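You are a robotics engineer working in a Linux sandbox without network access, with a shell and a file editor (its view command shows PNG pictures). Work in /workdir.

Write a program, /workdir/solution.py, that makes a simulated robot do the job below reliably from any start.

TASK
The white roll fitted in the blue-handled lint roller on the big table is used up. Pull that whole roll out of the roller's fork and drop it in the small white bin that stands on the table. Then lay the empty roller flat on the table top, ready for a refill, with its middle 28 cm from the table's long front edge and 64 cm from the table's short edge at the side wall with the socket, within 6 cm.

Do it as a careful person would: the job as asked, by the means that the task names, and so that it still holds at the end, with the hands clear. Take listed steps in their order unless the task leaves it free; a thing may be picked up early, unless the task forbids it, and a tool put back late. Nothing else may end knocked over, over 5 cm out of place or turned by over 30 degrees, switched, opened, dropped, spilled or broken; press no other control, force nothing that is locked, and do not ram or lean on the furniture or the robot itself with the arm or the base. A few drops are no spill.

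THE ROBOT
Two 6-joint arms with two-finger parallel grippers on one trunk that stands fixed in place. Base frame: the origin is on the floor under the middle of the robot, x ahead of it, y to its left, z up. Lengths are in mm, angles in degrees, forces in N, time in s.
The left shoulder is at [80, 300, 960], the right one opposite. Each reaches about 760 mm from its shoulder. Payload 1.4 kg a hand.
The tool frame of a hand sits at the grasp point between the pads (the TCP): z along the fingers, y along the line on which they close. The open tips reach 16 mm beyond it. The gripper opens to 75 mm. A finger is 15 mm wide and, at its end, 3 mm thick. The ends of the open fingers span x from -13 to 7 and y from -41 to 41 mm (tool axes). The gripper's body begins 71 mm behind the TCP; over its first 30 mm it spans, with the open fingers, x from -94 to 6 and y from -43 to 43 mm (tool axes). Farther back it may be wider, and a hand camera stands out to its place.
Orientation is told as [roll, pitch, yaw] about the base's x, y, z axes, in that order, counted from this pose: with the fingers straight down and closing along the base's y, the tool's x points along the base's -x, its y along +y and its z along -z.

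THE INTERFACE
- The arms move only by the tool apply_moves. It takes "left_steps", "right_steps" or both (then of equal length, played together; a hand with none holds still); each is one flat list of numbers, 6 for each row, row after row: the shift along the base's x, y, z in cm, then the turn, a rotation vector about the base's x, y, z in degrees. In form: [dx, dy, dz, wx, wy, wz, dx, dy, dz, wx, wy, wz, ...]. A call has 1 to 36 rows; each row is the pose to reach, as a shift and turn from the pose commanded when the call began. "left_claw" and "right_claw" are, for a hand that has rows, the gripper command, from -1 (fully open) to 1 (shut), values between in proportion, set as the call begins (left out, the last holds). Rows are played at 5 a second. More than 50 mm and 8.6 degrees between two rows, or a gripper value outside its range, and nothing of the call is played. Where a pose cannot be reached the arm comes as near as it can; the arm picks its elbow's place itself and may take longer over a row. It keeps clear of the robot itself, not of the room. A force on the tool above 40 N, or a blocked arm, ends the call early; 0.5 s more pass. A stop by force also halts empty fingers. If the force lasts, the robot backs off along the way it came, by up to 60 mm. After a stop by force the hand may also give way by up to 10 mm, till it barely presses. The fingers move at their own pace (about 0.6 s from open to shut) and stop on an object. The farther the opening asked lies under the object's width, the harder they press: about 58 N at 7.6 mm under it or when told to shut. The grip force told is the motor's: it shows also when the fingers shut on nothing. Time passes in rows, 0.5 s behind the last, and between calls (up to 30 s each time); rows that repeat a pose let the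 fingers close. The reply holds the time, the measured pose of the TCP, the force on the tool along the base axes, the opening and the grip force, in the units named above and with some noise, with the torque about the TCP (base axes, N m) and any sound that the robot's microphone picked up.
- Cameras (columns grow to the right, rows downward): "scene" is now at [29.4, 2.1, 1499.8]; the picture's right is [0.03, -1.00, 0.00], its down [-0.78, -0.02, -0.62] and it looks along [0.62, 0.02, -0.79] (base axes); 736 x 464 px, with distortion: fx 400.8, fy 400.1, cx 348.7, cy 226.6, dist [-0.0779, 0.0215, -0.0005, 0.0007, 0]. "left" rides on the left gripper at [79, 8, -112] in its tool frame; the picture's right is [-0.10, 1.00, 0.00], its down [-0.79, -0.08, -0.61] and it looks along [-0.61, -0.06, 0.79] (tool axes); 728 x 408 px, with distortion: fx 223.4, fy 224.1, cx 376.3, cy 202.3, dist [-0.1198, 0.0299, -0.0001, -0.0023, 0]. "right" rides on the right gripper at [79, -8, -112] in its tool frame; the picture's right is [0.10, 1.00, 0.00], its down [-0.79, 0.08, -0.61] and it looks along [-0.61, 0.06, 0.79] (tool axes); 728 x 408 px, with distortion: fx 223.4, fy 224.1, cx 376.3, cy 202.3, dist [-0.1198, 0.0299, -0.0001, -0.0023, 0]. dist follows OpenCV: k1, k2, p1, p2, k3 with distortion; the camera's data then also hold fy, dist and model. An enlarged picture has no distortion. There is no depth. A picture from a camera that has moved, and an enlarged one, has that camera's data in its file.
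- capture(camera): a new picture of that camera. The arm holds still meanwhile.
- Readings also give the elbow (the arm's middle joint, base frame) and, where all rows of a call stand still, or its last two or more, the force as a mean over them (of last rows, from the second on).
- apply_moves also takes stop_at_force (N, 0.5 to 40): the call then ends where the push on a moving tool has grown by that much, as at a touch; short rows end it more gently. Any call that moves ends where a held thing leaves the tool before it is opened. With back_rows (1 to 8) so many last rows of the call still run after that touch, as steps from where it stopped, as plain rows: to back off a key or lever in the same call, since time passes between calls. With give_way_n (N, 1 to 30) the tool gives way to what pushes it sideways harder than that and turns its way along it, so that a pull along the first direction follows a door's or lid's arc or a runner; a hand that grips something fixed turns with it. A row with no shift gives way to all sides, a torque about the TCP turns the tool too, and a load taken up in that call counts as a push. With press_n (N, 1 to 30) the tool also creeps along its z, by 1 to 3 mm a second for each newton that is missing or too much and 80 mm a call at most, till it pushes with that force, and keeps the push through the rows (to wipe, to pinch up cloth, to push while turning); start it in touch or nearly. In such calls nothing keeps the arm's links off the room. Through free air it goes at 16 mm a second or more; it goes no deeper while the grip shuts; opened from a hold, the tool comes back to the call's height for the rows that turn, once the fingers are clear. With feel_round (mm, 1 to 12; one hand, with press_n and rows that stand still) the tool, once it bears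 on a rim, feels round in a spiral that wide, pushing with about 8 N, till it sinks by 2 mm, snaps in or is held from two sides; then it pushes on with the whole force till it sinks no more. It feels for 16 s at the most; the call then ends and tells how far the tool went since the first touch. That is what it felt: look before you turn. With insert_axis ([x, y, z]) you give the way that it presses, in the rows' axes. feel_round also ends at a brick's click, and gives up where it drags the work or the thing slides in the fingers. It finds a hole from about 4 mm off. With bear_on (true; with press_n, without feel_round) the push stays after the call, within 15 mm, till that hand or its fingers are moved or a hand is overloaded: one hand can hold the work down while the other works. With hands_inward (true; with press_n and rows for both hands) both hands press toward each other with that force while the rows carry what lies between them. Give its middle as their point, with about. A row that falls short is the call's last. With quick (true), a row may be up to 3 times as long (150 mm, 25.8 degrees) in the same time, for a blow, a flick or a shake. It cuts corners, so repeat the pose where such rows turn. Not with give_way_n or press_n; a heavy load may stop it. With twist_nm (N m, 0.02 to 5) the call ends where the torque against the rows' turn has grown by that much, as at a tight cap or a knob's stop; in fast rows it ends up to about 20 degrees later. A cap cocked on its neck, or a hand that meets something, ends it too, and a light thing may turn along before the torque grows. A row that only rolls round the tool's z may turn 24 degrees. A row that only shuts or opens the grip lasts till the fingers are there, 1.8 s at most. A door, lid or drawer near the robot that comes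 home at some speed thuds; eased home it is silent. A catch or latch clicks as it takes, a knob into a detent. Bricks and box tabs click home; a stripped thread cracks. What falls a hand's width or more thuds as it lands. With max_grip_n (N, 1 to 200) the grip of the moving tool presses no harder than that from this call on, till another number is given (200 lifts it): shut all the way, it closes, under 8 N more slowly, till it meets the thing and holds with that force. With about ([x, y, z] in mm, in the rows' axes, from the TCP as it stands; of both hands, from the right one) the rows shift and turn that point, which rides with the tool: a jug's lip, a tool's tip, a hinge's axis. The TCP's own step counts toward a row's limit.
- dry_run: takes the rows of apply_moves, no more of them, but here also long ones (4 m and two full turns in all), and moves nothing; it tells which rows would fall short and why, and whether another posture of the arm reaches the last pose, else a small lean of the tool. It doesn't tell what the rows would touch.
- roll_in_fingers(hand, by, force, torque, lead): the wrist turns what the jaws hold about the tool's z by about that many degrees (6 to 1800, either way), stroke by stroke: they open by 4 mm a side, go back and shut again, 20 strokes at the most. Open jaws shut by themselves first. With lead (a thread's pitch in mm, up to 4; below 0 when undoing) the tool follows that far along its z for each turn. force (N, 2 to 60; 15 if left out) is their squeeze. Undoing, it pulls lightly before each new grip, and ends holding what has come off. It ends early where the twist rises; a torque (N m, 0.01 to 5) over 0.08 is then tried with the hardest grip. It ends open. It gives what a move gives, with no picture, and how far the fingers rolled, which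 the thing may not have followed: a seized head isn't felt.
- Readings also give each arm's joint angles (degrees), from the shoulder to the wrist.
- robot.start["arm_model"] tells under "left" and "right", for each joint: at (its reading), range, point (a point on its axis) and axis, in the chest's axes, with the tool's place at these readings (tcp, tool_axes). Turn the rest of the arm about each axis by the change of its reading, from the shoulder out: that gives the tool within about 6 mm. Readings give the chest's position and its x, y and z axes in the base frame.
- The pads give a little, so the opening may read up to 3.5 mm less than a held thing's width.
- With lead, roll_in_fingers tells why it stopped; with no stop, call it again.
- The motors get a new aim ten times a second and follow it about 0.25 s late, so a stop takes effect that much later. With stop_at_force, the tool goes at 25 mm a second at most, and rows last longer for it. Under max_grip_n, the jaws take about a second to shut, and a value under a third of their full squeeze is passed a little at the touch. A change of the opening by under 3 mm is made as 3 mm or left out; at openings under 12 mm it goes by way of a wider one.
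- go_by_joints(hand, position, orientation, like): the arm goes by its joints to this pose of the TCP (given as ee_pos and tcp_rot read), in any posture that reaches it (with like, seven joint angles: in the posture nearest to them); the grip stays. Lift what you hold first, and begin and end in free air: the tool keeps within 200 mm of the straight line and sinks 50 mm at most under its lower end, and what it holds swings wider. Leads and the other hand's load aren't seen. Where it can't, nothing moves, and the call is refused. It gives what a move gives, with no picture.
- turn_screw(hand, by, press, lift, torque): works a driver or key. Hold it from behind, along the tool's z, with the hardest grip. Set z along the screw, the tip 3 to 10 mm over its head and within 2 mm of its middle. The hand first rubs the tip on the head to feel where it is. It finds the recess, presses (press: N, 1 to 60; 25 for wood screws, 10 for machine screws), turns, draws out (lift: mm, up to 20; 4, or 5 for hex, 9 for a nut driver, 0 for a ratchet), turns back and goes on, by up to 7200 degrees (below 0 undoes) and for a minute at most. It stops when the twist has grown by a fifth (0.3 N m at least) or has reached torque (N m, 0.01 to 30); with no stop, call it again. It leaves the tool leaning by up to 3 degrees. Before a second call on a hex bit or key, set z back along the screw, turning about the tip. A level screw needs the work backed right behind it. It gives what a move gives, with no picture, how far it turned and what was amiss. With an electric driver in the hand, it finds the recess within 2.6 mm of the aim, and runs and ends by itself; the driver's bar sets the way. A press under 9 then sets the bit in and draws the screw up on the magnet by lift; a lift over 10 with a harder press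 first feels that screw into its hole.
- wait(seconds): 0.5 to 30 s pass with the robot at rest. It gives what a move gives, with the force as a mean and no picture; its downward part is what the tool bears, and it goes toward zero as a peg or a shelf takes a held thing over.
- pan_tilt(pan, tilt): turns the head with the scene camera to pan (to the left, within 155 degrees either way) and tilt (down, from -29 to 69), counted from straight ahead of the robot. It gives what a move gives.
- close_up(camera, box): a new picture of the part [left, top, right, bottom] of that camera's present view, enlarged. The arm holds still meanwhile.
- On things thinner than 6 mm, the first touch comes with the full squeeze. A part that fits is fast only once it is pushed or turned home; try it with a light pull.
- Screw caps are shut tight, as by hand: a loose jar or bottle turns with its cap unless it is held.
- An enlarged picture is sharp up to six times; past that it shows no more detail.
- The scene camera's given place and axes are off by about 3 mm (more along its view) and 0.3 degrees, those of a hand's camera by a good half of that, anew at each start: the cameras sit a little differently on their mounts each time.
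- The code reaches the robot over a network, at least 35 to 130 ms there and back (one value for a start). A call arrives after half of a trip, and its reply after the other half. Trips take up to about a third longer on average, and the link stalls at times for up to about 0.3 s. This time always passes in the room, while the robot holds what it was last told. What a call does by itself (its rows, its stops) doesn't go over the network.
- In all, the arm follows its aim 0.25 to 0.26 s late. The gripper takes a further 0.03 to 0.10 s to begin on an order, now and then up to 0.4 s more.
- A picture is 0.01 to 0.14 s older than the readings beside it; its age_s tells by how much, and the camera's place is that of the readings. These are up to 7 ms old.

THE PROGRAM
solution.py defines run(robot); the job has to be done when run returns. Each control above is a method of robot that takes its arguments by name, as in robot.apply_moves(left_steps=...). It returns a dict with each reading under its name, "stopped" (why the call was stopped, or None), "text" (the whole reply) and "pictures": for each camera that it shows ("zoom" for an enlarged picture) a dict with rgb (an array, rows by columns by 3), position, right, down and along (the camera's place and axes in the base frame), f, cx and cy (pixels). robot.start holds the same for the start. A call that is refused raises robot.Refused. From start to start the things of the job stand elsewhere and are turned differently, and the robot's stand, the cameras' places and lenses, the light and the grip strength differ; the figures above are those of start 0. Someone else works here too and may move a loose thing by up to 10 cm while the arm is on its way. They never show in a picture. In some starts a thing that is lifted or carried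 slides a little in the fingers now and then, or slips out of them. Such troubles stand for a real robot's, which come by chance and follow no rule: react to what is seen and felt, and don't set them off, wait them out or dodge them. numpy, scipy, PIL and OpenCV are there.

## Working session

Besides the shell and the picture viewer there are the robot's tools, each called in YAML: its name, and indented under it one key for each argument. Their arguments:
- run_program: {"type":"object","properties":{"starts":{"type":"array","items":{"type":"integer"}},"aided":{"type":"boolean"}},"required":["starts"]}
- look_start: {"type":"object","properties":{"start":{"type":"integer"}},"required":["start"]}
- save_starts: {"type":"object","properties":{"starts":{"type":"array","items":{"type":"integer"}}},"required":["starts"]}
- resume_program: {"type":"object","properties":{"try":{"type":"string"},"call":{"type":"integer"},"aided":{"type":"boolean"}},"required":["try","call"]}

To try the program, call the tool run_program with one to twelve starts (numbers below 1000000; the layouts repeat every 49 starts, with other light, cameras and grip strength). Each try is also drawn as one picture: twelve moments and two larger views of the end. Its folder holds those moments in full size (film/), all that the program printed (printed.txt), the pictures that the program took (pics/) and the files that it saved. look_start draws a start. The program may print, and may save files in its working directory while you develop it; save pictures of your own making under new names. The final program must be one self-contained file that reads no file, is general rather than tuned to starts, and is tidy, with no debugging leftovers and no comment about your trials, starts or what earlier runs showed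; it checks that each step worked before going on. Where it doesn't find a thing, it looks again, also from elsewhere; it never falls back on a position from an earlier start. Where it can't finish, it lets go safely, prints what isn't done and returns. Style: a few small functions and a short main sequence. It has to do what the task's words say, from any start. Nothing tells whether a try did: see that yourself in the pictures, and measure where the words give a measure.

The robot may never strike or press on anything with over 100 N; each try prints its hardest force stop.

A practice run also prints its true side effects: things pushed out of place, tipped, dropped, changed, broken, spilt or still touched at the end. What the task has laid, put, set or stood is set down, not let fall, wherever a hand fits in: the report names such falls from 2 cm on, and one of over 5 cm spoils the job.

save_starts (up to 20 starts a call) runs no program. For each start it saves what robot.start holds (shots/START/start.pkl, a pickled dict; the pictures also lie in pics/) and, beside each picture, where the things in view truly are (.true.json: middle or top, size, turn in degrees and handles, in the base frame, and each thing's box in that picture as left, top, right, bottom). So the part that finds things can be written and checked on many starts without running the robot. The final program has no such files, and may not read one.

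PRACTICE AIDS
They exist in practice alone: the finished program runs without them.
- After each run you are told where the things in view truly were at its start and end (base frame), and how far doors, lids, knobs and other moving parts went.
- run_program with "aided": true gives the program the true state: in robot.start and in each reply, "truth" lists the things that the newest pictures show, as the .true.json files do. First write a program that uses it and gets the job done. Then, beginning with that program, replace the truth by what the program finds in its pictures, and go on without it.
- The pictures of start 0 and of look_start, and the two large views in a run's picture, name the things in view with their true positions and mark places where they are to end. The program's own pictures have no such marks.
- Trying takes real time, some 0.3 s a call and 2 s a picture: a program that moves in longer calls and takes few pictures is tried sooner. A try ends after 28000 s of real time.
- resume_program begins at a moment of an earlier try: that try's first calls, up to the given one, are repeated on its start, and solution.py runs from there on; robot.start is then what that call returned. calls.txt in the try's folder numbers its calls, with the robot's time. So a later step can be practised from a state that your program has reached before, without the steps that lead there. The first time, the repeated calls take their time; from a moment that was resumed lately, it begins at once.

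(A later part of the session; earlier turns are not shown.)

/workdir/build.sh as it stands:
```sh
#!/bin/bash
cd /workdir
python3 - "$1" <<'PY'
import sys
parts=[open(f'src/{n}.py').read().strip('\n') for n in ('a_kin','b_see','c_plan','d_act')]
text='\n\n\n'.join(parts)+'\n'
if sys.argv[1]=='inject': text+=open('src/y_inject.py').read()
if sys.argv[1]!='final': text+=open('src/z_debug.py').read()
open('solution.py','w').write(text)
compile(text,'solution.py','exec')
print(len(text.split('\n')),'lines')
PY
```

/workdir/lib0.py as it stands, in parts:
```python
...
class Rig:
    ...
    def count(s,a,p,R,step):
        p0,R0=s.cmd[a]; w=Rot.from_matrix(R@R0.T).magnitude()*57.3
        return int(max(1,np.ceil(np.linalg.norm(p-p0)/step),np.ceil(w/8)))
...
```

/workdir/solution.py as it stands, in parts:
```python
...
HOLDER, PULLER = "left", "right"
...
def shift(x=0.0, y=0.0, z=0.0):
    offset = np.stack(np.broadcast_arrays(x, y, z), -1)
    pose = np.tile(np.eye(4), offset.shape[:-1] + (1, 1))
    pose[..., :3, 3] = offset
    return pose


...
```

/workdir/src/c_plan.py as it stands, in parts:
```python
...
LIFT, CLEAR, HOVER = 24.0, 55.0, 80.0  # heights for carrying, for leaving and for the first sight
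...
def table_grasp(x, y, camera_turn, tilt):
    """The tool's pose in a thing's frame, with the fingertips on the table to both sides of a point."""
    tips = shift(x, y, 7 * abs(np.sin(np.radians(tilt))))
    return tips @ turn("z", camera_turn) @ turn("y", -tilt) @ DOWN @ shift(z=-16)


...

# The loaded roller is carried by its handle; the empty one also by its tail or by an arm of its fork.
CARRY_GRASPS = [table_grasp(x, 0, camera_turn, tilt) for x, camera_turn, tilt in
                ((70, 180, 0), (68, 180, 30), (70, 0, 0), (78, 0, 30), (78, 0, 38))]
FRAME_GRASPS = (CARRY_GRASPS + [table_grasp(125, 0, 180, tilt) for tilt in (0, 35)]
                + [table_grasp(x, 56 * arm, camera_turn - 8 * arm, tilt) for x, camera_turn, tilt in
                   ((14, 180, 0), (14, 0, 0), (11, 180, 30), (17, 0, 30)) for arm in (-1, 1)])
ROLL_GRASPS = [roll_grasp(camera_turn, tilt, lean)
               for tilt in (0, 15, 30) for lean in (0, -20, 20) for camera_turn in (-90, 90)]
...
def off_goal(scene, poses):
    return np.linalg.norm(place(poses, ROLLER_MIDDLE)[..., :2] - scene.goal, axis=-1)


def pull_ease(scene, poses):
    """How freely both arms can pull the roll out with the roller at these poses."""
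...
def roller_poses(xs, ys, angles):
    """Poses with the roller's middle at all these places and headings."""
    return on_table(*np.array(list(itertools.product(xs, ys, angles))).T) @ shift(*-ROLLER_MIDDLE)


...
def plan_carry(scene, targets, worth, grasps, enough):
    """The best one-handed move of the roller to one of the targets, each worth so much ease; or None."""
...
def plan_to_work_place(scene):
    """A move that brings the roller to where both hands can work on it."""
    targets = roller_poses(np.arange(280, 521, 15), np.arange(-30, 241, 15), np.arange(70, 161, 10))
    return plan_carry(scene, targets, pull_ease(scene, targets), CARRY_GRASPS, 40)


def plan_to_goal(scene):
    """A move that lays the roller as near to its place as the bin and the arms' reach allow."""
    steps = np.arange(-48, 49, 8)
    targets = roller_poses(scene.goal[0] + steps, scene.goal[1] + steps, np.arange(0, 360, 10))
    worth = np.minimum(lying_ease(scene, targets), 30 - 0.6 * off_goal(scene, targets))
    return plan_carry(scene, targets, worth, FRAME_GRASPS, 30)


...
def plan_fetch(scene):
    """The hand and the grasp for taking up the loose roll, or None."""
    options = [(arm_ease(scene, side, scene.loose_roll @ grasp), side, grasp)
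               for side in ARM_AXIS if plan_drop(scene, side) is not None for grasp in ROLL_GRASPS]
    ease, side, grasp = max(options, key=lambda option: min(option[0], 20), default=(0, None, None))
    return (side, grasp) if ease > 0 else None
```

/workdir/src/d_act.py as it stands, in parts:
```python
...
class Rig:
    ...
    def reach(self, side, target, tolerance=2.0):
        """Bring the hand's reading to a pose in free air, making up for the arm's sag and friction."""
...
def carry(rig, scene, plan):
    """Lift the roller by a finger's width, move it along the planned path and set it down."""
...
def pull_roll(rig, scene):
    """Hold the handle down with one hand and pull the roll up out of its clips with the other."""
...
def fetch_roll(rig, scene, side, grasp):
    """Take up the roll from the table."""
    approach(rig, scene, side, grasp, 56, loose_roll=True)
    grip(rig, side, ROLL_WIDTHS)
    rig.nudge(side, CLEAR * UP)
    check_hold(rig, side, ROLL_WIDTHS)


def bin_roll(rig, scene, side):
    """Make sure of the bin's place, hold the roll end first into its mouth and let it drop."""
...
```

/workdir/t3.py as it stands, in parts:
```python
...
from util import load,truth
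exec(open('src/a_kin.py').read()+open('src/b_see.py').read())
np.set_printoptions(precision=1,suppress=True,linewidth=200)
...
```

```bash
cd /workdir && cat src/d_act.py; cat src/z_debug.py; cat lg.sh
```

```text
# ---------------------------------------------------------------- moving

class Rig:
    """The robot with its last readings and the poses last commanded, from which a move's rows count."""

    def __init__(self, robot):
        self.robot, self.state = robot, robot.start
        self.aim = {side: self.pose(side) for side in ARM_AXIS}
        self.way_out = {}  # for a hand that is down among the things
        self.taken_at = {}  # for a hand that has shut on something

    def pose(self, side):
        roll, pitch, yaw = self.state[side + "_tcp_rot"]
        return shift(*self.state[side + "_ee_pos"]) @ turn("z", yaw) @ turn("y", pitch) @ turn("x", roll) @ DOWN

    def height(self, side):
        return self.state[side + "_ee_pos"][2]

    def gap(self, side):
        return self.state[side + "_finger_gap"]

    def heard(self, sound):
        return bool(re.search("heard:.*" + sound, self.state["text"]))

    def lag(self, side):
        return np.linalg.norm(difference(self.pose(side), self.aim[side]))

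    def joints(self, side):
        return joints_for(side, self.pose(side))

    def follow(self, side, poses, step=45.0, **options):
        """Command the hand through poses, in rows of at most so many mm."""
        rows = [self.aim[side]]
        for pose in poses:
            start, change = rows[-1], difference(rows[-1], pose)
            count = int(max(np.linalg.norm(change[:3]) / step, np.linalg.norm(change[3:]) / 7.0)) + 1
            rows += [moved(start, change * i / count) for i in range(1, count + 1)]
        while len(rows) > 1:
            part = rows[1:19]
            steps = np.array([difference(self.aim[side], pose) for pose in part]) * [0.1, 0.1, 0.1, 1, 1, 1]
            self.state = self.robot.apply_moves(**{side + "_steps": steps.ravel().tolist()}, **options)
            if self.state["stopped"]:
                self.aim = {arm: self.pose(arm) for arm in ARM_AXIS}
                raise Trouble(self.state["stopped"])
            played, short = self.rows_played(len(part))
            back = difference(rows[played], rows[played - 1])
            self.aim[side] = moved(rows[played], back * min(short / (np.linalg.norm(back[:3]) + 0.1), 1))
            if short > 3:
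                raise Trouble(f"a pose is out of the {side} arm's reach")
            rows = rows[played:]

    def rows_played(self, asked):
        """The last row that the move played, and by how much it fell short."""
        short = re.search(r"row (\d+):.*?short by ([\d.]+) mm", self.state["text"])
        return (int(short[1]), float(short[2])) if short else (asked, 0.0)

    def nudge(self, side, offset, step=25.0):
        self.follow(side, [shift(*offset) @ self.aim[side]], step)

    def reach(self, side, target, tolerance=2.0):
        """Bring the hand's reading to a pose in free air, making up for the arm's sag and friction."""
        for _ in range(4):
            miss = difference(self.pose(side), target)
            if np.linalg.norm(miss) < tolerance:
                return
            self.follow(side, [moved(self.aim[side], miss * (1.0 if np.linalg.norm(miss) > 12 else 0.8))], 25)
            if self.lag(side) > 30:
                raise Trouble(f"something holds the {side} hand back")

    def open_to(self, side, opening):
        self.follow(side, [self.aim[side]] * 5, **{side + "_claw": 1 - opening / 37.5})

    def picture(self, camera):
        return self.robot.capture(camera=camera)["pictures"][camera]

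    def close_up(self, picture, point, size):
        """An enlarged picture of the scene camera's view, so many mm to each side of a point."""
        rows, columns = picture["rgb"].shape[:2]
        half = size * picture["f"] / np.linalg.norm(point - picture["position"]) * np.array([columns / rows, 1])
        centre = np.clip(pixels(picture, point), half, [columns, rows] - half)
        box = [int(value) for value in (*(centre - half), *(centre + half))]
        return self.robot.close_up(camera="scene", box=box)["pictures"]["zoom"]


def travel(rig, scene, side, joints, load=HELD_ROLL_BALLS[:0]):
    """Move an arm through free air, where it has to be near its aim."""
    if rig.lag(side) > 25:
        rig.aim[side] = rig.pose(side)
    other = "left" if side == "right" else "right"
    path = plan_travel(scene, side, rig.joints(side), joints, arm_balls(other, rig.joints(other)), load)
    rig.follow(side, tool_pose(side, path[1:]))


def park(rig, scene, side):
    if np.abs(rig.joints(side) - PARK[side]).max() > 10:
        travel(rig, scene, side, PARK[side])


def touch_down(rig, side, expected, way=UP):
    """Lower the hand till it stops following, and take the push off again; gives its height over the expected."""
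    heights = [rig.height(side)]

    def stalled(steps):
        return len(heights) > steps and heights[-1 - steps] - heights[-1] < 1.4 * steps

    while not (stalled(2) and rig.state[side + "_contact_force"][2] > 4.5 or stalled(5)):
        if heights[-1] < expected - 25:
            raise Trouble("the table is not felt")
        rig.nudge(side, -4 * way)
        heights.append(rig.height(side))
    rig.nudge(side, 10 * way)
    return heights[-1] - expected


# ---------------------------------------------------------------- looking round

HEAD_POSES = [(-8, 53), (-22, 46), (6, 60), (-14, 64), (14, 48)]


def find_roller(rig, picture, wood):
    rough = spot_roller(picture, wood)
    if rough is None:
        return None
    near = rig.close_up(picture, place(rough, ROLLER_MIDDLE), 130)
    loaded = holds_roll(near, wood_colour(near, place(rough, ROLLER_MIDDLE), 110), rough)
    pose = fit_roller(near, rough, loaded, np.array([20, 20, 0.01, 0.01, 0.01, 10]))
    return None if pose is None else Roller(pose, loaded)


def look(rig, last):
    """Take in the table with the arms out of the way, from more head poses where something is missing."""
    for side in ARM_AXIS:
        park(rig, last, side)
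    goal, bin_at, roller, scene = last.goal if last else None, None, None, None
    for pan, tilt in HEAD_POSES:
        rig.state = rig.robot.pan_tilt(pan=pan, tilt=tilt)
        picture = rig.picture("scene")
        wood = wood_colour(picture, WORK_CENTRE, 170)
        if goal is None and (corner := find_corner(picture, wood)) is not None:
            goal = place(corner, (-FROM_SIDE, FROM_FRONT, 0))[:2]
        bin_at = find_bin(picture, wood) if bin_at is None else bin_at
        roller = roller or find_roller(rig, picture, wood)
        if goal is None or bin_at is None or roller is None:
            continue
        binned = not roller.loaded and roll_in_bin(rig.close_up(picture, np.append(bin_at, TABLE_Z + 100), 80), bin_at)
        scene = Scene(roller, bin_at, goal, *map_table(picture, wood, roller, bin_at), binned, None)
        if roller.loaded or binned or not last:
            break
        # The roll has gone astray: it is a white thing that was not on the table before.
        scene = scene._replace(raised=last.raised, loose_roll=find_roll(picture, wood, (last.raised > 15) & ~behind_bin(picture, bin_at)))
        if scene.loose_roll is not None:
            break
    if scene is None:
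        raise Trouble("the table's corner, the bin or the roller is not to be seen")
    return scene


def bin_now(rig, scene):
    """Where the bin stands by now, or None while an arm hides it."""
    picture = blanked(rig.picture("scene"), np.vstack([whole_arm(side, rig.joints(side)) for side in ARM_AXIS]))
    return find_bin(picture, wood_colour(picture, WORK_CENTRE, 220), scene.bin)


def check_bin(rig, scene):
    if (bin_at := bin_now(rig, scene)) is not None and np.linalg.norm(bin_at - scene.bin) > 15:
        raise Trouble("the bin has been moved")


# ---------------------------------------------------------------- taking and leaving

def approach(rig, scene, side, grasp, opening, way=UP, loose_roll=False):
    """Lower the open hand to the table at a grasp, steering by its camera; way leads up in the thing's frame."""
    seen = pose = scene.loose_roll if loose_roll else scene.roller.pose
    rig.open_to(side, opening)
    travel(rig, scene, side, joints_for(side, pose @ shift(*HOVER * way) @ grasp))
    check_bin(rig, scene)
    for doubt, height in ((14, 45), (4, 16)):
        picture = rig.picture(side)
        pose = sight_roll(picture, pose, doubt) if loose_roll else sight_roller(picture, pose, scene.roller.loaded, doubt)
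        if pose is None or np.any(np.abs(difference(seen, pose)) > [38, 38, 38, 15, 15, 20]):
            raise Trouble("the hand's camera does not find it where it was seen")
        rig.way_out[side] = pose[:3, :3] @ way
        rig.reach(side, pose @ shift(*height * way) @ grasp)
    if touch_down(rig, side, (pose @ grasp)[2, 3], rig.way_out[side]) > 15:
        raise Trouble("the fingers do not get down to the table")


def check_hold(rig, side, widths):
    if not widths[0] < rig.gap(side) < widths[1]:
        raise Trouble(f"the {side} hand does not hold its thing")


def grip(rig, side, widths):
    rig.taken_at[side] = rig.pose(side)
    rig.open_to(side, 0)
    check_hold(rig, side, widths)


def let_go(rig, side):
    """Open the fingers a little, and leave the way the hand came."""
    if rig.taken_at.pop(side, None) is not None:
        rig.open_to(side, np.clip(rig.gap(side) + 15, 36, 75))
    rig.nudge(side, CLEAR * rig.way_out.pop(side, UP))


def withdraw(rig, scene):
    """Free the hands after a step was broken off, setting down what they still hold."""
    for side in (PULLER, HOLDER):
        if side in rig.way_out:
            rig.follow(side, [rig.pose(side)], 10)
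        taken_at = rig.taken_at.get(side)
        if taken_at is not None and rig.gap(side) > 4 and rig.height(side) > taken_at[2, 3] + 10:
            if rig.height(side) > taken_at[2, 3] + CLEAR:
                rig.nudge(side, CLEAR * UP)
                travel(rig, scene, side, joints_for(side, shift(z=HOVER) @ taken_at), HELD_ROLL_BALLS)
                rig.reach(side, shift(z=25) @ taken_at, 5)
            touch_down(rig, side, taken_at[2, 3])
        if side in rig.way_out or taken_at is not None:
            let_go(rig, side)


# ---------------------------------------------------------------- the steps

def carry(rig, scene, plan):
    """Lift the roller by a finger's width, move it along the planned path and set it down."""
    side, widths = plan.side, FORK_WIDTHS if abs(plan.grasp[1, 3]) > 30 else HANDLE_WIDTHS
    approach(rig, scene, side, plan.grasp, 40)
    grip(rig, side, widths)
    check_bin(rig, scene)
    start = rig.pose(side)
    path = shift(*(start - plan.path[0] @ plan.grasp)[:3, 3]) @ plan.path
    poses = path @ np.linalg.inv(path[0]) @ start
    rig.follow(side, shift(z=LIFT + 6) @ poses, 20)
    rig.reach(side, shift(z=18) @ poses[-1], 4)
    check_hold(rig, side, widths)
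    touch_down(rig, side, start[2, 3])
    let_go(rig, side)


def pull_roll(rig, scene):
    """Hold the handle down with one hand and pull the roll up out of its clips with the other."""
    approach(rig, scene, HOLDER, HOLD_GRASP, 40)
    grip(rig, HOLDER, HANDLE_WIDTHS)
    rig.follow(HOLDER, [pushing(HOLDER, rig.pose(HOLDER), -10 * UP)], 8)
    approach(rig, scene, PULLER, PULL_GRASP, 53, PULL_WAY)
    grip(rig, PULLER, ROLL_WIDTHS)
    held, gripped = rig.pose(HOLDER), rig.pose(PULLER)
    for force in range(4, MOST_PULL + 1, 2):
        rig.follow(HOLDER, [pushing(HOLDER, held, -min(10 + 1.2 * force, MOST_PRESS) * UP)], 8)
        try:
            rig.follow(PULLER, [pushing(PULLER, gripped, force * rig.way_out[PULLER])], 8)
        except Trouble:  # the jerk with which the clips let go can stop the move
            if not rig.heard("pop"):
                raise
        if rig.heard("pop") or rig.height(PULLER) > gripped[2, 3] + 25:
            break
    else:
        raise Trouble("the roll does not come out")
    rig.follow(PULLER, [shift(*scene.roller.pose[:3, :3] @ [-55, 0, 70]) @ gripped], 20)
    rig.follow(HOLDER, [rig.pose(HOLDER)], 10)
    let_go(rig, HOLDER)
    park(rig, scene, HOLDER)
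    check_hold(rig, PULLER, ROLL_WIDTHS)


def fetch_roll(rig, scene, side, grasp):
    """Take up the roll from the table."""
    approach(rig, scene, side, grasp, 56, loose_roll=True)
    grip(rig, side, ROLL_WIDTHS)
    rig.nudge(side, CLEAR * UP)
    check_hold(rig, side, ROLL_WIDTHS)


def bin_roll(rig, scene, side):
    """Make sure of the bin's place, hold the roll end first into its mouth and let it drop."""
    rig.way_out[side] = UP
    for aside in ((0, 0, 0), (0, 0, 0), (0, -70, 30), (0, 0, 0), (-70, 0, 30), (0, 0, 0)):
        poses = plan_drop(scene, side)
        if poses is None:
            raise Trouble("the bin is out of reach")
        travel(rig, scene, side, joints_for(side, shift(*aside) @ poses[0]), HELD_ROLL_BALLS)
        check_hold(rig, side, ROLL_WIDTHS)
        bin_at = bin_now(rig, scene)
        if bin_at is not None and np.linalg.norm(bin_at - scene.bin) < 8:
            break
        scene = scene if bin_at is None else scene._replace(bin=bin_at)
    else:
        raise Trouble("the bin is not where it was seen")
    for pose in poses[1:]:
        rig.reach(side, pose, 4)
    let_go(rig, side)


def take_next_step(rig, scene):
    """Do what the scene calls for next; False when there is nothing more that can be done."""
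    off = off_goal(scene, scene.roller.pose)
    if scene.roller.loaded and pull_ease(scene, scene.roller.pose) < 20 and (plan := plan_to_work_place(scene)):
        carry(rig, scene, plan)
    elif scene.roller.loaded:
        if pull_ease(scene, scene.roller.pose) < 0:
            return False
        pull_roll(rig, scene)
        bin_roll(rig, scene, PULLER)
    elif scene.loose_roll is not None and (plan := plan_fetch(scene)):
        fetch_roll(rig, scene, *plan)
        bin_roll(rig, scene, plan[0])
    elif off > 20 and (plan := plan_to_goal(scene)) and off > off_goal(scene, plan.path[-1]) + 10:
        carry(rig, scene, plan)
    else:
        return False
    return True


def report(scene):
    if scene is None:
        print("Not done: the things of the job were not found.")
        return
    if not scene.binned:
        print("Not done: the roll is " + ("still in the fork." if scene.roller.loaded else "not seen in the bin."))
    if scene.roller.loaded or off_goal(scene, scene.roller.pose) > TOLERANCE:
        print("Not done: the empty roller does not lie at its place.")


def run(robot):
    rig, scene = Rig(robot), None
    for steps_left in range(MOST_STEPS, -1, -1):
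        try:
            withdraw(rig, scene)
            scene = look(rig, scene)
            if not (steps_left and take_next_step(rig, scene)):
                break
        except (Trouble, robot.Refused) as trouble:
            print("Step broken off:", trouble)
    report(scene)


# ---- practice-only logging
import time as _time, traceback as _tb
np.set_printoptions(precision=1, suppress=True, linewidth=220)
_N = [0]
_LOG = open("log.txt", "w")
def _log(*a):
    print(*a, file=_LOG, flush=True)
def _pz(p):
    return None if p is None else np.concatenate([p[:3, 3], Rotation.from_matrix(p[:3, :3]).as_euler("xyz", degrees=True)])
def _fmt(v):
    if isinstance(v, Scene): return "Scene(rol %s loaded %s mid %s bin %s goal %s binned %s loose %s)" % (_pz(v.roller.pose)[[0, 1, 5]], v.roller.loaded, place(v.roller.pose, ROLLER_MIDDLE)[:2], v.bin, v.goal, v.binned, _pz(v.loose_roll))
    if isinstance(v, Carry): return "Carry(%s grasp %s to mid %s hd %.0f n %d)" % (v.side, _pz(v.grasp), place(v.path[-1], ROLLER_MIDDLE)[:2], heading(v.path[-1]), len(v.path))
    if isinstance(v, np.ndarray) and v.shape == (4, 4): return str(_pz(v))
    if isinstance(v, (float, np.floating)): return "%.1f" % v
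    if isinstance(v, tuple): return "(" + ", ".join(_fmt(x) for x in v) + ")"
    return str(v)[:200]
def _wrap(name, enter=False):
    if name not in globals(): return
    f = globals()[name]
    def g(*a, **k):
        if enter: _log(">>", name, [x for x in a if isinstance(x, str)])
        t = _time.process_time()
        try:
            r = f(*a, **k)
        except Exception as e:
            _log("!!", name, repr(e)); raise
        _log("<<", name, _fmt(r), "%.1fs" % (_time.process_time() - t))
        return r
    globals()[name] = g
for _n in "look approach carry pull_roll bin_roll let_go fetch_roll".split(): _wrap(_n, True)
for _n in "touch_down sight_roller find_corner find_bin spot_roller holds_roll plan_to_work_place plan_to_goal plan_drop find_roll roll_in_bin sight_roll plan_fetch".split(): _wrap(_n)
class _Spy:
    def __init__(s, robot): s.r = robot; s.start = robot.start; s.Refused = robot.Refused; s.rig = None
    def __getattr__(s, name):
        f = getattr(s.r, name)
        def g(**k):
            _N[0] += 1
            r = f(**k)
            extra = [l for l in r["text"].split("\n") if not l.startswith(("left_", "right_", "chest", "head", "time", "left j", "right j", "stops so")) and l.strip()]
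            if name == "apply_moves":
                for side in ("left", "right"):
                    if side + "_steps" in k:
                        st = np.array(k[side + "_steps"]).reshape(-1, 6)
                        _log("  #%d %.1f" % (_N[0], r["time"]), side[0], len(st), st[-1] * [10, 10, 10, 1, 1, 1], "->", np.array(r[side + "_ee_pos"]), np.array(r[side + "_tcp_rot"]), "F", np.array(r[side + "_contact_force"]), "gap", r[side + "_finger_gap"], r["stopped"] or "", extra or "")
            else:
                _log("  #%d %.1f" % (_N[0], r.get("time", -1)), name, k)
                tt = [(t["name"].split()[-1], t.get("centre"), t.get("yaw"), t.get("tilt")) for t in r.get("truth", []) if t["name"] in ("blue lint roller", "table bin") or "fitted" in t["name"]]
                if tt: _log("      T", *tt)
            return r
        return g
_run = run
def run(robot):
    try:
        _run(_Spy(robot))
    except Exception:
        _log(_tb.format_exc()); print(_tb.format_exc()[-400:])
#!/bin/bash
# brief log of a run: lg.sh NNN START [width]
f=/workdir/runs/$1_start$2/log.txt
grep -E "^(<<|!!|>> (carry|pull|bin|fetch|withdraw))|heard|stopped|short|Trace|Error" $f | grep -vE "let_go|spot_roller|holds_roll|find_corner|<< (approach|carry|pull_roll|bin_roll)|plan_drop|find_bin|sight_roller \[|touch_down|roll_in_bin" | sed -E 's/ [0-9.]*s$//; s/^(  #[0-9]+ [0-9.]+ [lr]).* gap/\1 gap/' | cut -c1-${3:-150}
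```

```bash
cd /workdir && grep -n "Carry(" runs/025_start171/log.txt | cut -c1-220; awk '/plan_to_goal/{f=1} f' runs/025_start171/log.txt | cut -c1-200 | head -70; ls runs/025_start171 runs/025_start171/film
```

```text
125:<< plan_to_goal Carry(left grasp [134.2  -0.   17.1 180.   35.   -0. ] to mid [592.3  26.2] hd 110 n 11) 0.5s
<< plan_to_goal Carry(left grasp [134.2  -0.   17.1 180.   35.   -0. ] to mid [592.3  26.2] hd 110 n 11) 0.5s
>> carry []
>> approach ['left']
  #84 110.8 l 5 [0. 0. 0. 0. 0. 0.] -> [299.3 537.4 942.3] [ -0.1 -10.2  44.7] F [-0.9 -2.1 -0.6] gap 39.8  
  #85 115.0 l 18 [ 109.7 -389.4   -7.3   -8.1  -25.  -112.4] -> [407.3 151.2 933.1] [ -2.8 -31.3 -67.6] F [ 5.3 -0.7  0. ] gap 39.8  
  #86 116.8 l 6 [ 19.9 -64.4 -78.8  -2.3  -2.9 -12.2] -> [428.2  87.5 863. ] [  0.5 -34.9 -81.7] F [-2.5  1.   2.8] gap 39.8  
  #87 -1.0 capture {'camera': 'scene'}
<< find_bin [ 548. -250.] 0.1s
  #88 -1.0 capture {'camera': 'left'}
<< sight_roller [448.2 -61.5 762.   -3.6   1.2  95. ] 0.0s
  #89 118.2 l 2 [  4.4 -14.4 -41.8  -0.9  -3.4  -3.6] -> [435.8  71.9 820.3] [  4.6 -36.3 -87.5] F [-2.3  1.6  2.4] gap 39.8  
  #90 119.1 l 1 [-2.6  1.   0.7  0.1  0.1 -0.1] -> [433.8  72.6 819. ] [  4.3 -36.2 -87.3] F [ 2.  -0.5  0.1] gap 39.8  
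  #91 119.9 l 1 [-1.   0.4  1.7  0.1 -0.1 -0.2] -> [432.   73.2 817.4] [  4.3 -36.  -87.8] F [ 4.9 -1.8 -1.8] gap 39.8  
  #92 120.7 l 1 [ 0.5 -0.   3.  -0.1 -0.1  0.2] -> [431.1  72.3 817.5] [  4.  -36.  -87.5] F [ 2.8  0.  -0.7] gap 39.8  
  #93 -1.0 capture {'camera': 'left'}
<< sight_roller [446.3 -62.4 763.   -3.9   1.2  95.1] 0.0s
  #94 121.7 l 1 [  0.9  -0.6 -24.1  -0.   -0.7   0.3] -> [434.   72.  802.9] [  5.7 -36.7 -88.4] F [1.1 0.7 1.4] gap 39.8  
  #95 122.7 l 1 [-1.6 -0.2 -7.6  0.5  0.5  0.2] -> [430.5  72.5 793.6] [  5.  -36.2 -88.1] F [-4.2  2.5  2.2] gap 39.8  
  #96 123.5 l 1 [ 0.3 -0.1 -4.   0.   0.   0. ] -> [429.6  72.9 789.1] [  4.5 -36.1 -87.8] F [-1.3  1.3  2.2] gap 39.8  
  #97 124.3 l 1 [ 0.3 -0.1 -4.   0.   0.   0. ] -> [430.6  72.7 785.3] [  4.6 -36.1 -87.9] F [-2.1  1.3  1.7] gap 39.8  
  #98 125.2 l 1 [ 0.3 -0.1 -4.   0.   0.   0. ] -> [430.1  72.4 780.3] [  4.4 -36.  -87.8] F [-1.6  1.4  2. ] gap 39.8  
  #99 126.0 l 1 [ 0.3 -0.1 -4.   0.   0.   0. ] -> [430.5  72.  779.8] [  4.5 -36.1 -87.8] F [-1.7  2.3  4.6] gap 39.8  
  #100 126.8 l 1 [ 0.3 -0.1 -4.   0.   0.   0. ] -> [430.5  71.9 779.4] [  4.4 -36.1 -87.8] F [-4.2  4.4  5.8] gap 39.8  
  #101 127.7 l 1 [-0.7  0.1 10.   0.   0.   0. ] -> [430.6  72.  780.4] [  4.5 -36.1 -87.8] F [0.1 1.  0.9] gap 39.8  
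<< touch_down 2.0 0.0s
<< approach None 0.2s
  #102 129.5 l 5 [0. 0. 0. 0. 0. 0.] -> [430.6  71.6 780.3] [  4.5 -35.9 -87.9] F [-0.6  0.5  0.2] gap 17.1  
  #103 -1.0 capture {'camera': 'scene'}
<< find_bin [ 548. -250.] 0.1s
  #104 132.7 l 12 [144.2  -0.4  31.3  -0.2  -0.1  11.4] -> [574.4  64.8 815.5] [  5.3 -36.7 -77.4] F [-8.3  2.1  0.5] gap 17.2  
  #105 133.6 l 1 [ -0.7   5.7 -17.2   0.6   0.8   0.8] -> [579.2  63.8 811.5] [  5.6 -37.5 -77.1] F [-9.5  3.   3.1] gap 17.2  
  #106 134.4 l 1 [ -5.5   6.7 -13.2   1.4   1.2   0.3] -> [578.1  66.3 804. ] [  5.4 -37.2 -76.7] F [-1.3 -0.8  4.7] gap 17.2  
!! carry Trouble('something holds the left hand back')
  #107 135.8 l 4 [ 10.5 -16.6  24.1  -3.1  -3.   -1.2] -> [577.6  63.9 804.6] [  5.4 -37.5 -77.1] F [-4.6  2.4  1. ] gap 17.2  
  #108 136.7 l 1 [ 0.  0. -4.  0.  0.  0.] -> [578.2  65.2 804.8] [  5.4 -37.6 -77. ] F [ 1.5 -0.3  0.2] gap 17.2  
  #109 137.5 l 1 [ 0.  0. -4.  0.  0.  0.] -> [579.4  64.4 804.3] [  5.7 -37.7 -77.2] F [ 1.6 -0.8  1.7] gap 17.2  
  #110 138.3 l 1 [ 0.  0. -4.  0.  0.  0.] -> [581.3  63.8 803.7] [  6.3 -38.  -77.5] F [-0.8 -0.2  2.9] gap 17.2  
  #111 139.1 l 1 [ 0.  0. -4.  0.  0.  0.] -> [582.5  62.8 802.6] [  6.6 -38.4 -77.8] F [0.6 0.3 2.7] gap 17.2  
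  #112 140.1 l 1 [ 0.  0. -4.  0.  0.  0.] -> [583.3  61.9 801.3] [  6.8 -38.7 -78. ] F [ 0.7 -0.7  2.4] gap 17.2  
  #113 140.9 l 1 [ 0.  0. 10.  0.  0.  0.] -> [582.8  61.4 801.7] [  6.7 -38.7 -77.9] F [ 1.2 -0.6  0.5] gap 17.2  
<< touch_down 20.9 0.0s
>> let_go ['left']
  #114 142.7 l 5 [0. 0. 0. 0. 0. 0.] -> [581.2  62.9 800.6] [  6.2 -38.3 -77.5] F [-2.4  0.5  0.4] gap 36.1  
  #115 144.0 l 3 [-3.9  0.8 54.9  0.   0.   0. ] -> [571.5  66.7 840.6] [  4.3 -37.2 -76.3] F [-0.8 -0.1 -1.8] gap 36.1  
<< let_go None 0.0s
>> look []
  #116 148.3 l 18 [-167.6  404.3   96.1    4.4   25.1   86. ] -> [411.7 470.  941.1] [ -4.  -15.4  14.2] F [8.5 4.2 1.6] gap 36.1  
  #117 150.1 l 5 [-108.1   67.2   -1.7    0.5    6.8   31. ] -> [303.6 537.4 941.9] [-0.3 -9.9 44.6] F [3.2 2.2 2.4] gap 36.1  
  #118 151.2 pan_tilt {'pan': -8, 'tilt': 53}
  #119 -1.0 capture {'camera': 'scene'}
<< find_bin [ 548. -250.] 0.0s
<< spot_roller [616.9 -58.5 760.    0.    0.  105. ] 0.9s
  #120 -1.0 close_up {'camera': 'scene', 'box': [230, 175, 388, 274]}
<< holds_roll False 0.0s
  #121 -1.0 close_up {'camera': 'scene', 'box': [365, 170, 471, 236]}
<< roll_in_bin True 0.0s
<< look Scene(rol [618.5 -58.2 106.4] loaded False mid [597.9  11.8] bin [ 548. -250.] goal [592.3  26.2] binned True loose None) 1.2s
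runs/025_start171:
calls.txt
film
film.png
log.txt
pics
printed.txt
solution.py

runs/025_start171/film:
00_0s.png
01_17s.png
02_25s.png
03_43s.png
04_54s.png
05_66s.png
06_84s.png
07_93s.png
08_107s.png
09_124s.png
10_137s.png
11_153s.png
```

```bash
cd /workdir && grep -h "Carry(" runs/02[0-5]_start*/log.txt | sed -E 's/ to mid.*//' | sort | uniq -c | sort -rn
```

```text
     22 << plan_to_work_place Carry(left grasp [ 70.   0.  16. 180.   0.  -0.]
     18 << plan_to_goal Carry(left grasp [ 76.   -0.   17.4 180.   30.   -0. ]
      7 << plan_to_work_place Carry(left grasp [ 70.   0.  16. 180.   0. 180.]
      6 << plan_to_work_place Carry(left grasp [ 70.    0.   17.4 180.   30.  180. ]
      6 << plan_to_goal Carry(right grasp [   9.1   57.1   17.4 -180.    30.   172. ]
      5 << plan_to_goal Carry(left grasp [ 70.   0.  16. 180.   0.  -0.]
      3 << plan_to_goal Carry(left grasp [ 18.9 -54.9  17.4 180.   30.    8. ]
      2 << plan_to_goal Carry(left grasp [134.2  -0.   17.1 180.   35.   -0. ]
      1 << plan_to_work_place Carry(left grasp [ 76.   -0.   17.4 180.   30.   -0. ]
      1 << plan_to_work_place Carry(left grasp [ 68.1   0.   16.9 180.   38.  180. ]
      1 << plan_to_goal Carry(right grasp [ 70.    0.   17.4 180.   30.  180. ]
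      1 << plan_to_goal Carry(right grasp [ 68.1   0.   16.9 180.   38.  180. ]
      1 << plan_to_goal Carry(left grasp [ 68.1   0.   16.9 180.   38.  180. ]
      1 << plan_to_goal Carry(left grasp [ 14. -56.  16. 180.   0.   8.]
      1 << plan_to_goal Carry(left grasp [ 14.  56.  16. 180.   0.  -8.]
      1 << plan_to_goal Carry(left grasp [  14.   56.   16. -180.    0.  172.]
```

View /workdir/runs/025_start171/film/10_137s.png

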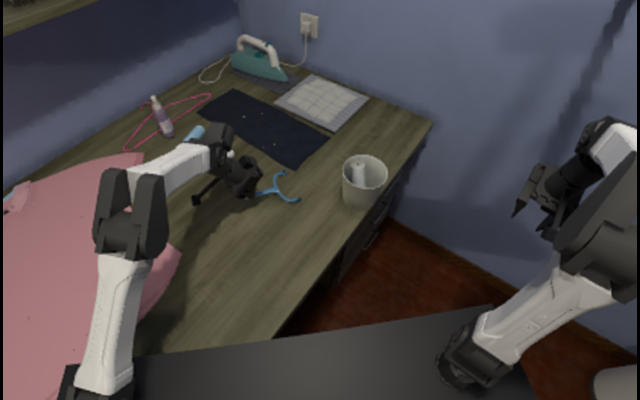

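```bash
cd /workdir && grep -l "134.2" runs/02[0-5]_start*/log.txt; for f in runs/02[0-5]_start*/log.txt; do echo $f $(grep -E "<< touch_down" $f | awk '{print $3}' | tr '\n' ' '); done
```

```text
runs/020_start29/log.txt
runs/020_start4/log.txt
runs/021_start51/log.txt
runs/021_start69/log.txt
runs/021_start70/log.txt
runs/021_start91/log.txt
runs/025_start164/log.txt
runs/025_start165/log.txt
runs/025_start171/log.txt
runs/020_start10/log.txt 1.9 -0.5 1.3 -0.8 5.2 -1.2
runs/020_start29/log.txt 4.2 0.0 -0.7 -6.1 3.2 0.0
runs/020_start37/log.txt -3.0 -3.8 -2.2 1.8 -0.3 5.4
runs/020_start4/log.txt -1.5 18.4 -1.6 -3.8 1.5 3.5 4.5 3.0 1.7 2.9 -0.0 4.9
runs/021_start51/log.txt 3.0 0.3 0.9 0.1 4.9 1.1
runs/021_start69/log.txt -0.3 0.5 0.6 0.5 -0.2 -2.2
runs/021_start70/log.txt 0.8 -0.1 -1.7 -3.3 4.9 0.0
runs/021_start82/log.txt 2.6 0.8 -0.6 3.7 5.7 1.0
runs/021_start91/log.txt 3.0 -0.2 -3.0 1.0 1.3 11.2
runs/021_start92/log.txt 1.4 -1.0 -3.9 4.8 4.2 -1.1
runs/022_start55/log.txt -0.8 19.7 0.6 -0.0 0.4 5.0
runs/022_start57/log.txt -0.1 -0.7 -1.4 -1.8
runs/022_start58/log.txt 1.1 -0.6 -0.6 0.8
runs/022_start60/log.txt -1.0 3.0 -3.4 -1.8
runs/022_start61/log.txt 8.2 -0.8 -1.7 0.1
runs/023_start55/log.txt 0.6 3.3 0.3 0.8 -3.7 0.3 -1.3 1.0
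runs/023_start58/log.txt 2.1 -1.1 -0.9 0.6 3.0 1.5 -0.4
runs/023_start60/log.txt 0.2 2.3 -4.2 -2.0 -2.1 -0.2 1.3
runs/023_start61/log.txt 2.3 12.3 -2.1 -1.1 1.7 2.7 1.1
runs/024_start101/log.txt -1.3 -1.3 2.7 -0.2 1.6 0.5
runs/024_start103/log.txt 0.0 0.6 1.0 0.9 4.8 0.2
runs/024_start105/log.txt -1.7 0.5 -1.8 -1.2
runs/024_start111/log.txt -0.6 -1.4 -4.5 -0.5 0.8
runs/024_start112/log.txt 0.9 -0.6 -1.1 0.3 2.3 0.5
runs/024_start113/log.txt -4.9 -4.4 0.0 -0.5 2.7 9.0
runs/024_start98/log.txt -7.5 5.9 -1.8 -0.3 -0.2 0.5 -1.0 0.5
runs/024_start99/log.txt 0.4 -1.1 0.9 5.2 3.2 0.4
runs/025_start163/log.txt 0.1 -0.9 -2.7 1.3 -0.1 0.1
runs/025_start164/log.txt -0.2 0.0 -0.7 0.2 2.8 4.7
runs/025_start165/log.txt -5.7 0.6 -1.0 -2.7 1.7 -0.2
runs/025_start166/log.txt -9.4 13.6 4.7 -0.5 1.6 0.8 4.1 -1.4
runs/025_start169/log.txt -2.3 0.8 1.2 0.5 4.4 0.1
runs/025_start170/log.txt 2.2 -0.9 2.5 -6.8 6.2 0.6
runs/025_start171/log.txt -1.2 -3.2 2.0 20.9
runs/025_start172/log.txt 1.7 -0.6 -1.1 -3.6 2.7 -0.7
runs/025_start173/log.txt 0.8 0.5 -1.8 -3.0 2.7 -0.1
runs/025_start174/log.txt -2.9 1.0 -0.4 -3.2 3.7 -0.6
```

```bash
cd /workdir && mkdir -p backup && cp -r src backup/src_after025 && python3 - <<'PY'
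import re
def sub(path, old, new):
    t=open(path).read()
    assert t.count(old)==1, (path, old[:50], t.count(old))
    open(path,'w').write(t.replace(old,new))
c='src/c_plan.py'; d='src/d_act.py'; b='src/b_see.py'
sub(c,'''# The loaded roller is carried by its handle; the empty one also by its tail or by an arm of its fork.''','''# The loaded roller is carried by its handle; the empty one also by an arm of its fork or by its tail.''')
sub(c,'''FRAME_GRASPS = (CARRY_GRASPS + [table_grasp(125, 0, 180, tilt) for tilt in (0, 35)]
                + [table_grasp(x, 56 * arm, camera_turn - 8 * arm, tilt) for x, camera_turn, tilt in
                   ((14, 180, 0), (14, 0, 0), (11, 180, 30), (17, 0, 30)) for arm in (-1, 1)])
''','''FORK_GRASPS = [table_grasp(x, 56 * arm, camera_turn - 8 * arm, tilt) for x, camera_turn, tilt in
               ((14, 180, 0), (14, 0, 0), (11, 180, 30), (17, 0, 30)) for arm in (-1, 1)]
TAIL_GRASPS = [table_grasp(125, 0, 180, tilt) for tilt in (0, 35)]
''')
sub(c,'''    """A move that brings the roller to where both hands can work on it."""
    targets = roller_poses(np.arange(280, 521, 15), np.arange(-30, 241, 15), np.arange(70, 161, 10))
    return plan_carry(scene, targets, pull_ease(scene, targets), CARRY_GRASPS, 40)
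''','''    """A move that brings the roller to where both hands can work on it; None if there is little to gain."""
    ease = pull_ease(scene, scene.roller.pose)
    if ease > 16:
        return None
    targets = roller_poses(np.arange(280, 521, 15), np.arange(-30, 241, 15), np.arange(70, 161, 10))
    plan = plan_carry(scene, targets, pull_ease(scene, targets), CARRY_GRASPS, 40)
    return plan if plan and (ease <= 0 or pull_ease(scene, plan.path[-1]) > ease + 10) else None
''')
sub(c,'''    """A move that lays the roller as near to its place as the bin and the arms' reach allow."""
    steps = np.arange(-48, 49, 8)
''','''    """A move that lays the roller as near to its place as bin and reach allow; None if there is little to gain."""
    off = off_goal(scene, scene.roller.pose)
    if off < 20:
        return None
    steps = np.arange(-48, 49, 8)
''')
sub(c,'''    return plan_carry(scene, targets, worth, FRAME_GRASPS, 30)
''','''    plan = plan_carry(scene, targets, worth, CARRY_GRASPS + FORK_GRASPS + TAIL_GRASPS, 30)
    return plan if plan and off_goal(scene, plan.path[-1]) < off - 10 else None
''')
sub(d,'''    rig.reach(side, shift(z=18) @ poses[-1], 4)
''','''    rig.reach(side, shift(z=LIFT) @ poses[-1], 4)
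''')
sub(d,'''    off = off_goal(scene, scene.roller.pose)
    if scene.roller.loaded and pull_ease(scene, scene.roller.pose) < 20 and (plan := plan_to_work_place(scene)):
        carry(rig, scene, plan)
    elif scene.roller.loaded:
        if pull_ease(scene, scene.roller.pose) < 0:
            return False
        pull_roll(rig, scene)
        bin_roll(rig, scene, PULLER)
    elif scene.loose_roll is not None and (plan := plan_fetch(scene)):
        fetch_roll(rig, scene, *plan)
        bin_roll(rig, scene, plan[0])
    elif off > 20 and (plan := plan_to_goal(scene)) and off > off_goal(scene, plan.path[-1]) + 10:
        carry(rig, scene, plan)
''','''    loaded = scene.roller.loaded
    if loaded and (plan := plan_to_work_place(scene)):
        carry(rig, scene, plan)
    elif loaded and pull_ease(scene, scene.roller.pose) > 0:
        pull_roll(rig, scene)
        bin_roll(rig, scene, PULLER)
    elif scene.loose_roll is not None and (plan := plan_fetch(scene)):
        fetch_roll(rig, scene, *plan)
        bin_roll(rig, scene, plan[0])
    elif not loaded and (plan := plan_to_goal(scene)):
        carry(rig, scene, plan)
''')
PY
./build.sh final; awk 'length>120{print FILENAME": "FNR": "length}' src/[a-d]*.py; python3 -m pyflakes solution.py 2>&1 | head; cat t4.py | head -40
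```

```text
992 lines
src/b_see.py: 125: 124
src/b_see.py: 259: 126
src/d_act.py: 150: 138
src/d_act.py: 179: 122
python3.13: No module named pyflakes
import sys,time
from util import truth
exec(''.join(open(f'src/{n}.py').read() for n in ('a_kin','b_see','c_plan')))
np.set_printoptions(precision=0,suppress=True,linewidth=200)
def fake(s,dbin=(0,0)):
    th=truth(s); tc=np.array(th['clothes care table']['top'][:2]); d=np.array(th['blue roller drum']['centre']); h=np.array(th['blue lint roller']['centre'])-d
    R=on_table(d[0],d[1],np.degrees(np.arctan2(h[1],h[0]))); b=np.array(th['table bin']['centre'][:2])+dbin
    def poly(P):
        m=np.zeros(GRID.shape[:2],np.uint8); cv2.fillPoly(m,[np.rint((np.array(P,float)-[547,371]+tc-GRID[0,0])/CELL).astype(np.int32)[:,::-1].copy()],1); return m>0
    raised=poly([[673,305],[620,266],[682,175],[745,215]])|poly([[851,322],[756,381],[726,336],[821,277]])
    cov=raised|poly([[6,684],[358,331],[430,400],[500,560],[774,558],[538,1016]])|poly([[690,0],[800,-110],[1130,200],[1000,330]])|((GRID-tc)@[.7071,.7071]<-485)
    eye=np.array([20,0,735.]); hidden=np.zeros_like(cov)
    for height in np.linspace(0,120,9):
        sc=eye[2]/(eye[2]-height); hidden|=np.linalg.norm(GRID-eye[:2]-(b-eye[:2])*sc,axis=-1)<bin_radius(height)*sc
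    return Scene(Roller(R,True),b,tc+[-24,-271.5],distance_to(cov|(hidden&(distance_to(cov&~hidden)<40))),distance_to(raised),False,None)
def gname(g):
    for i,G in enumerate(FRAME_GRASPS):
        if np.allclose(G,g): return i
def desc(sc,c):
    if c is None: return 'NONE'
    e,_=carry_path(sc,c.side,c.grasp,c.path[-1]); T=c.path[-1]
    return '%s g%d to %s %4.0f ease st %.0f way %.0f end %.0f lie %.0f'%(c.side[0],gname(c.grasp),place(T,ROLLER_MIDDLE)[:2],heading(T),arm_ease(sc,c.side,sc.roller.pose@c.grasp),e,arm_ease(sc,c.side,T@c.grasp),lying_ease(sc,T))
if __name__=='__main__':
  for s in (map(int,sys.argv[1:]) if len(sys.argv)>1 else range(49)):
    sc=fake(s); t0=time.time(); pe=pull_ease(sc,sc.roller.pose); out='%2d pe %4.0f '%(s,pe); W=sc.roller.pose
    if pe<20:
        c=plan_to_work_place(sc); out+=desc(sc,c)
        if c is None: print(out); continue
        W=c.path[-1]; out+=' pe %.0f d %.0f'%(pull_ease(sc,W),np.linalg.norm(W[:2,3]-sc.bin))
    t1=time.time()
    sc=sc._replace(roller=Roller(W,False)); c=plan_to_goal(sc); out+=' | '+desc(sc,c)
    if c: out+=' off %.0f'%np.linalg.norm(place(c.path[-1],ROLLER_MIDDLE)[:2]-sc.goal)
    d=plan_drop(sc,"right")[2]; q=joints_for('right',d)
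    print(out,'| drop %.0f %.0f %.0f'%(np.degrees(np.arccos(-d[2,2])),joint_room(q),arm_ease(sc,'right',d,[0])),'%.1f %.1f'%(t1-t0,time.time()-t1))
```

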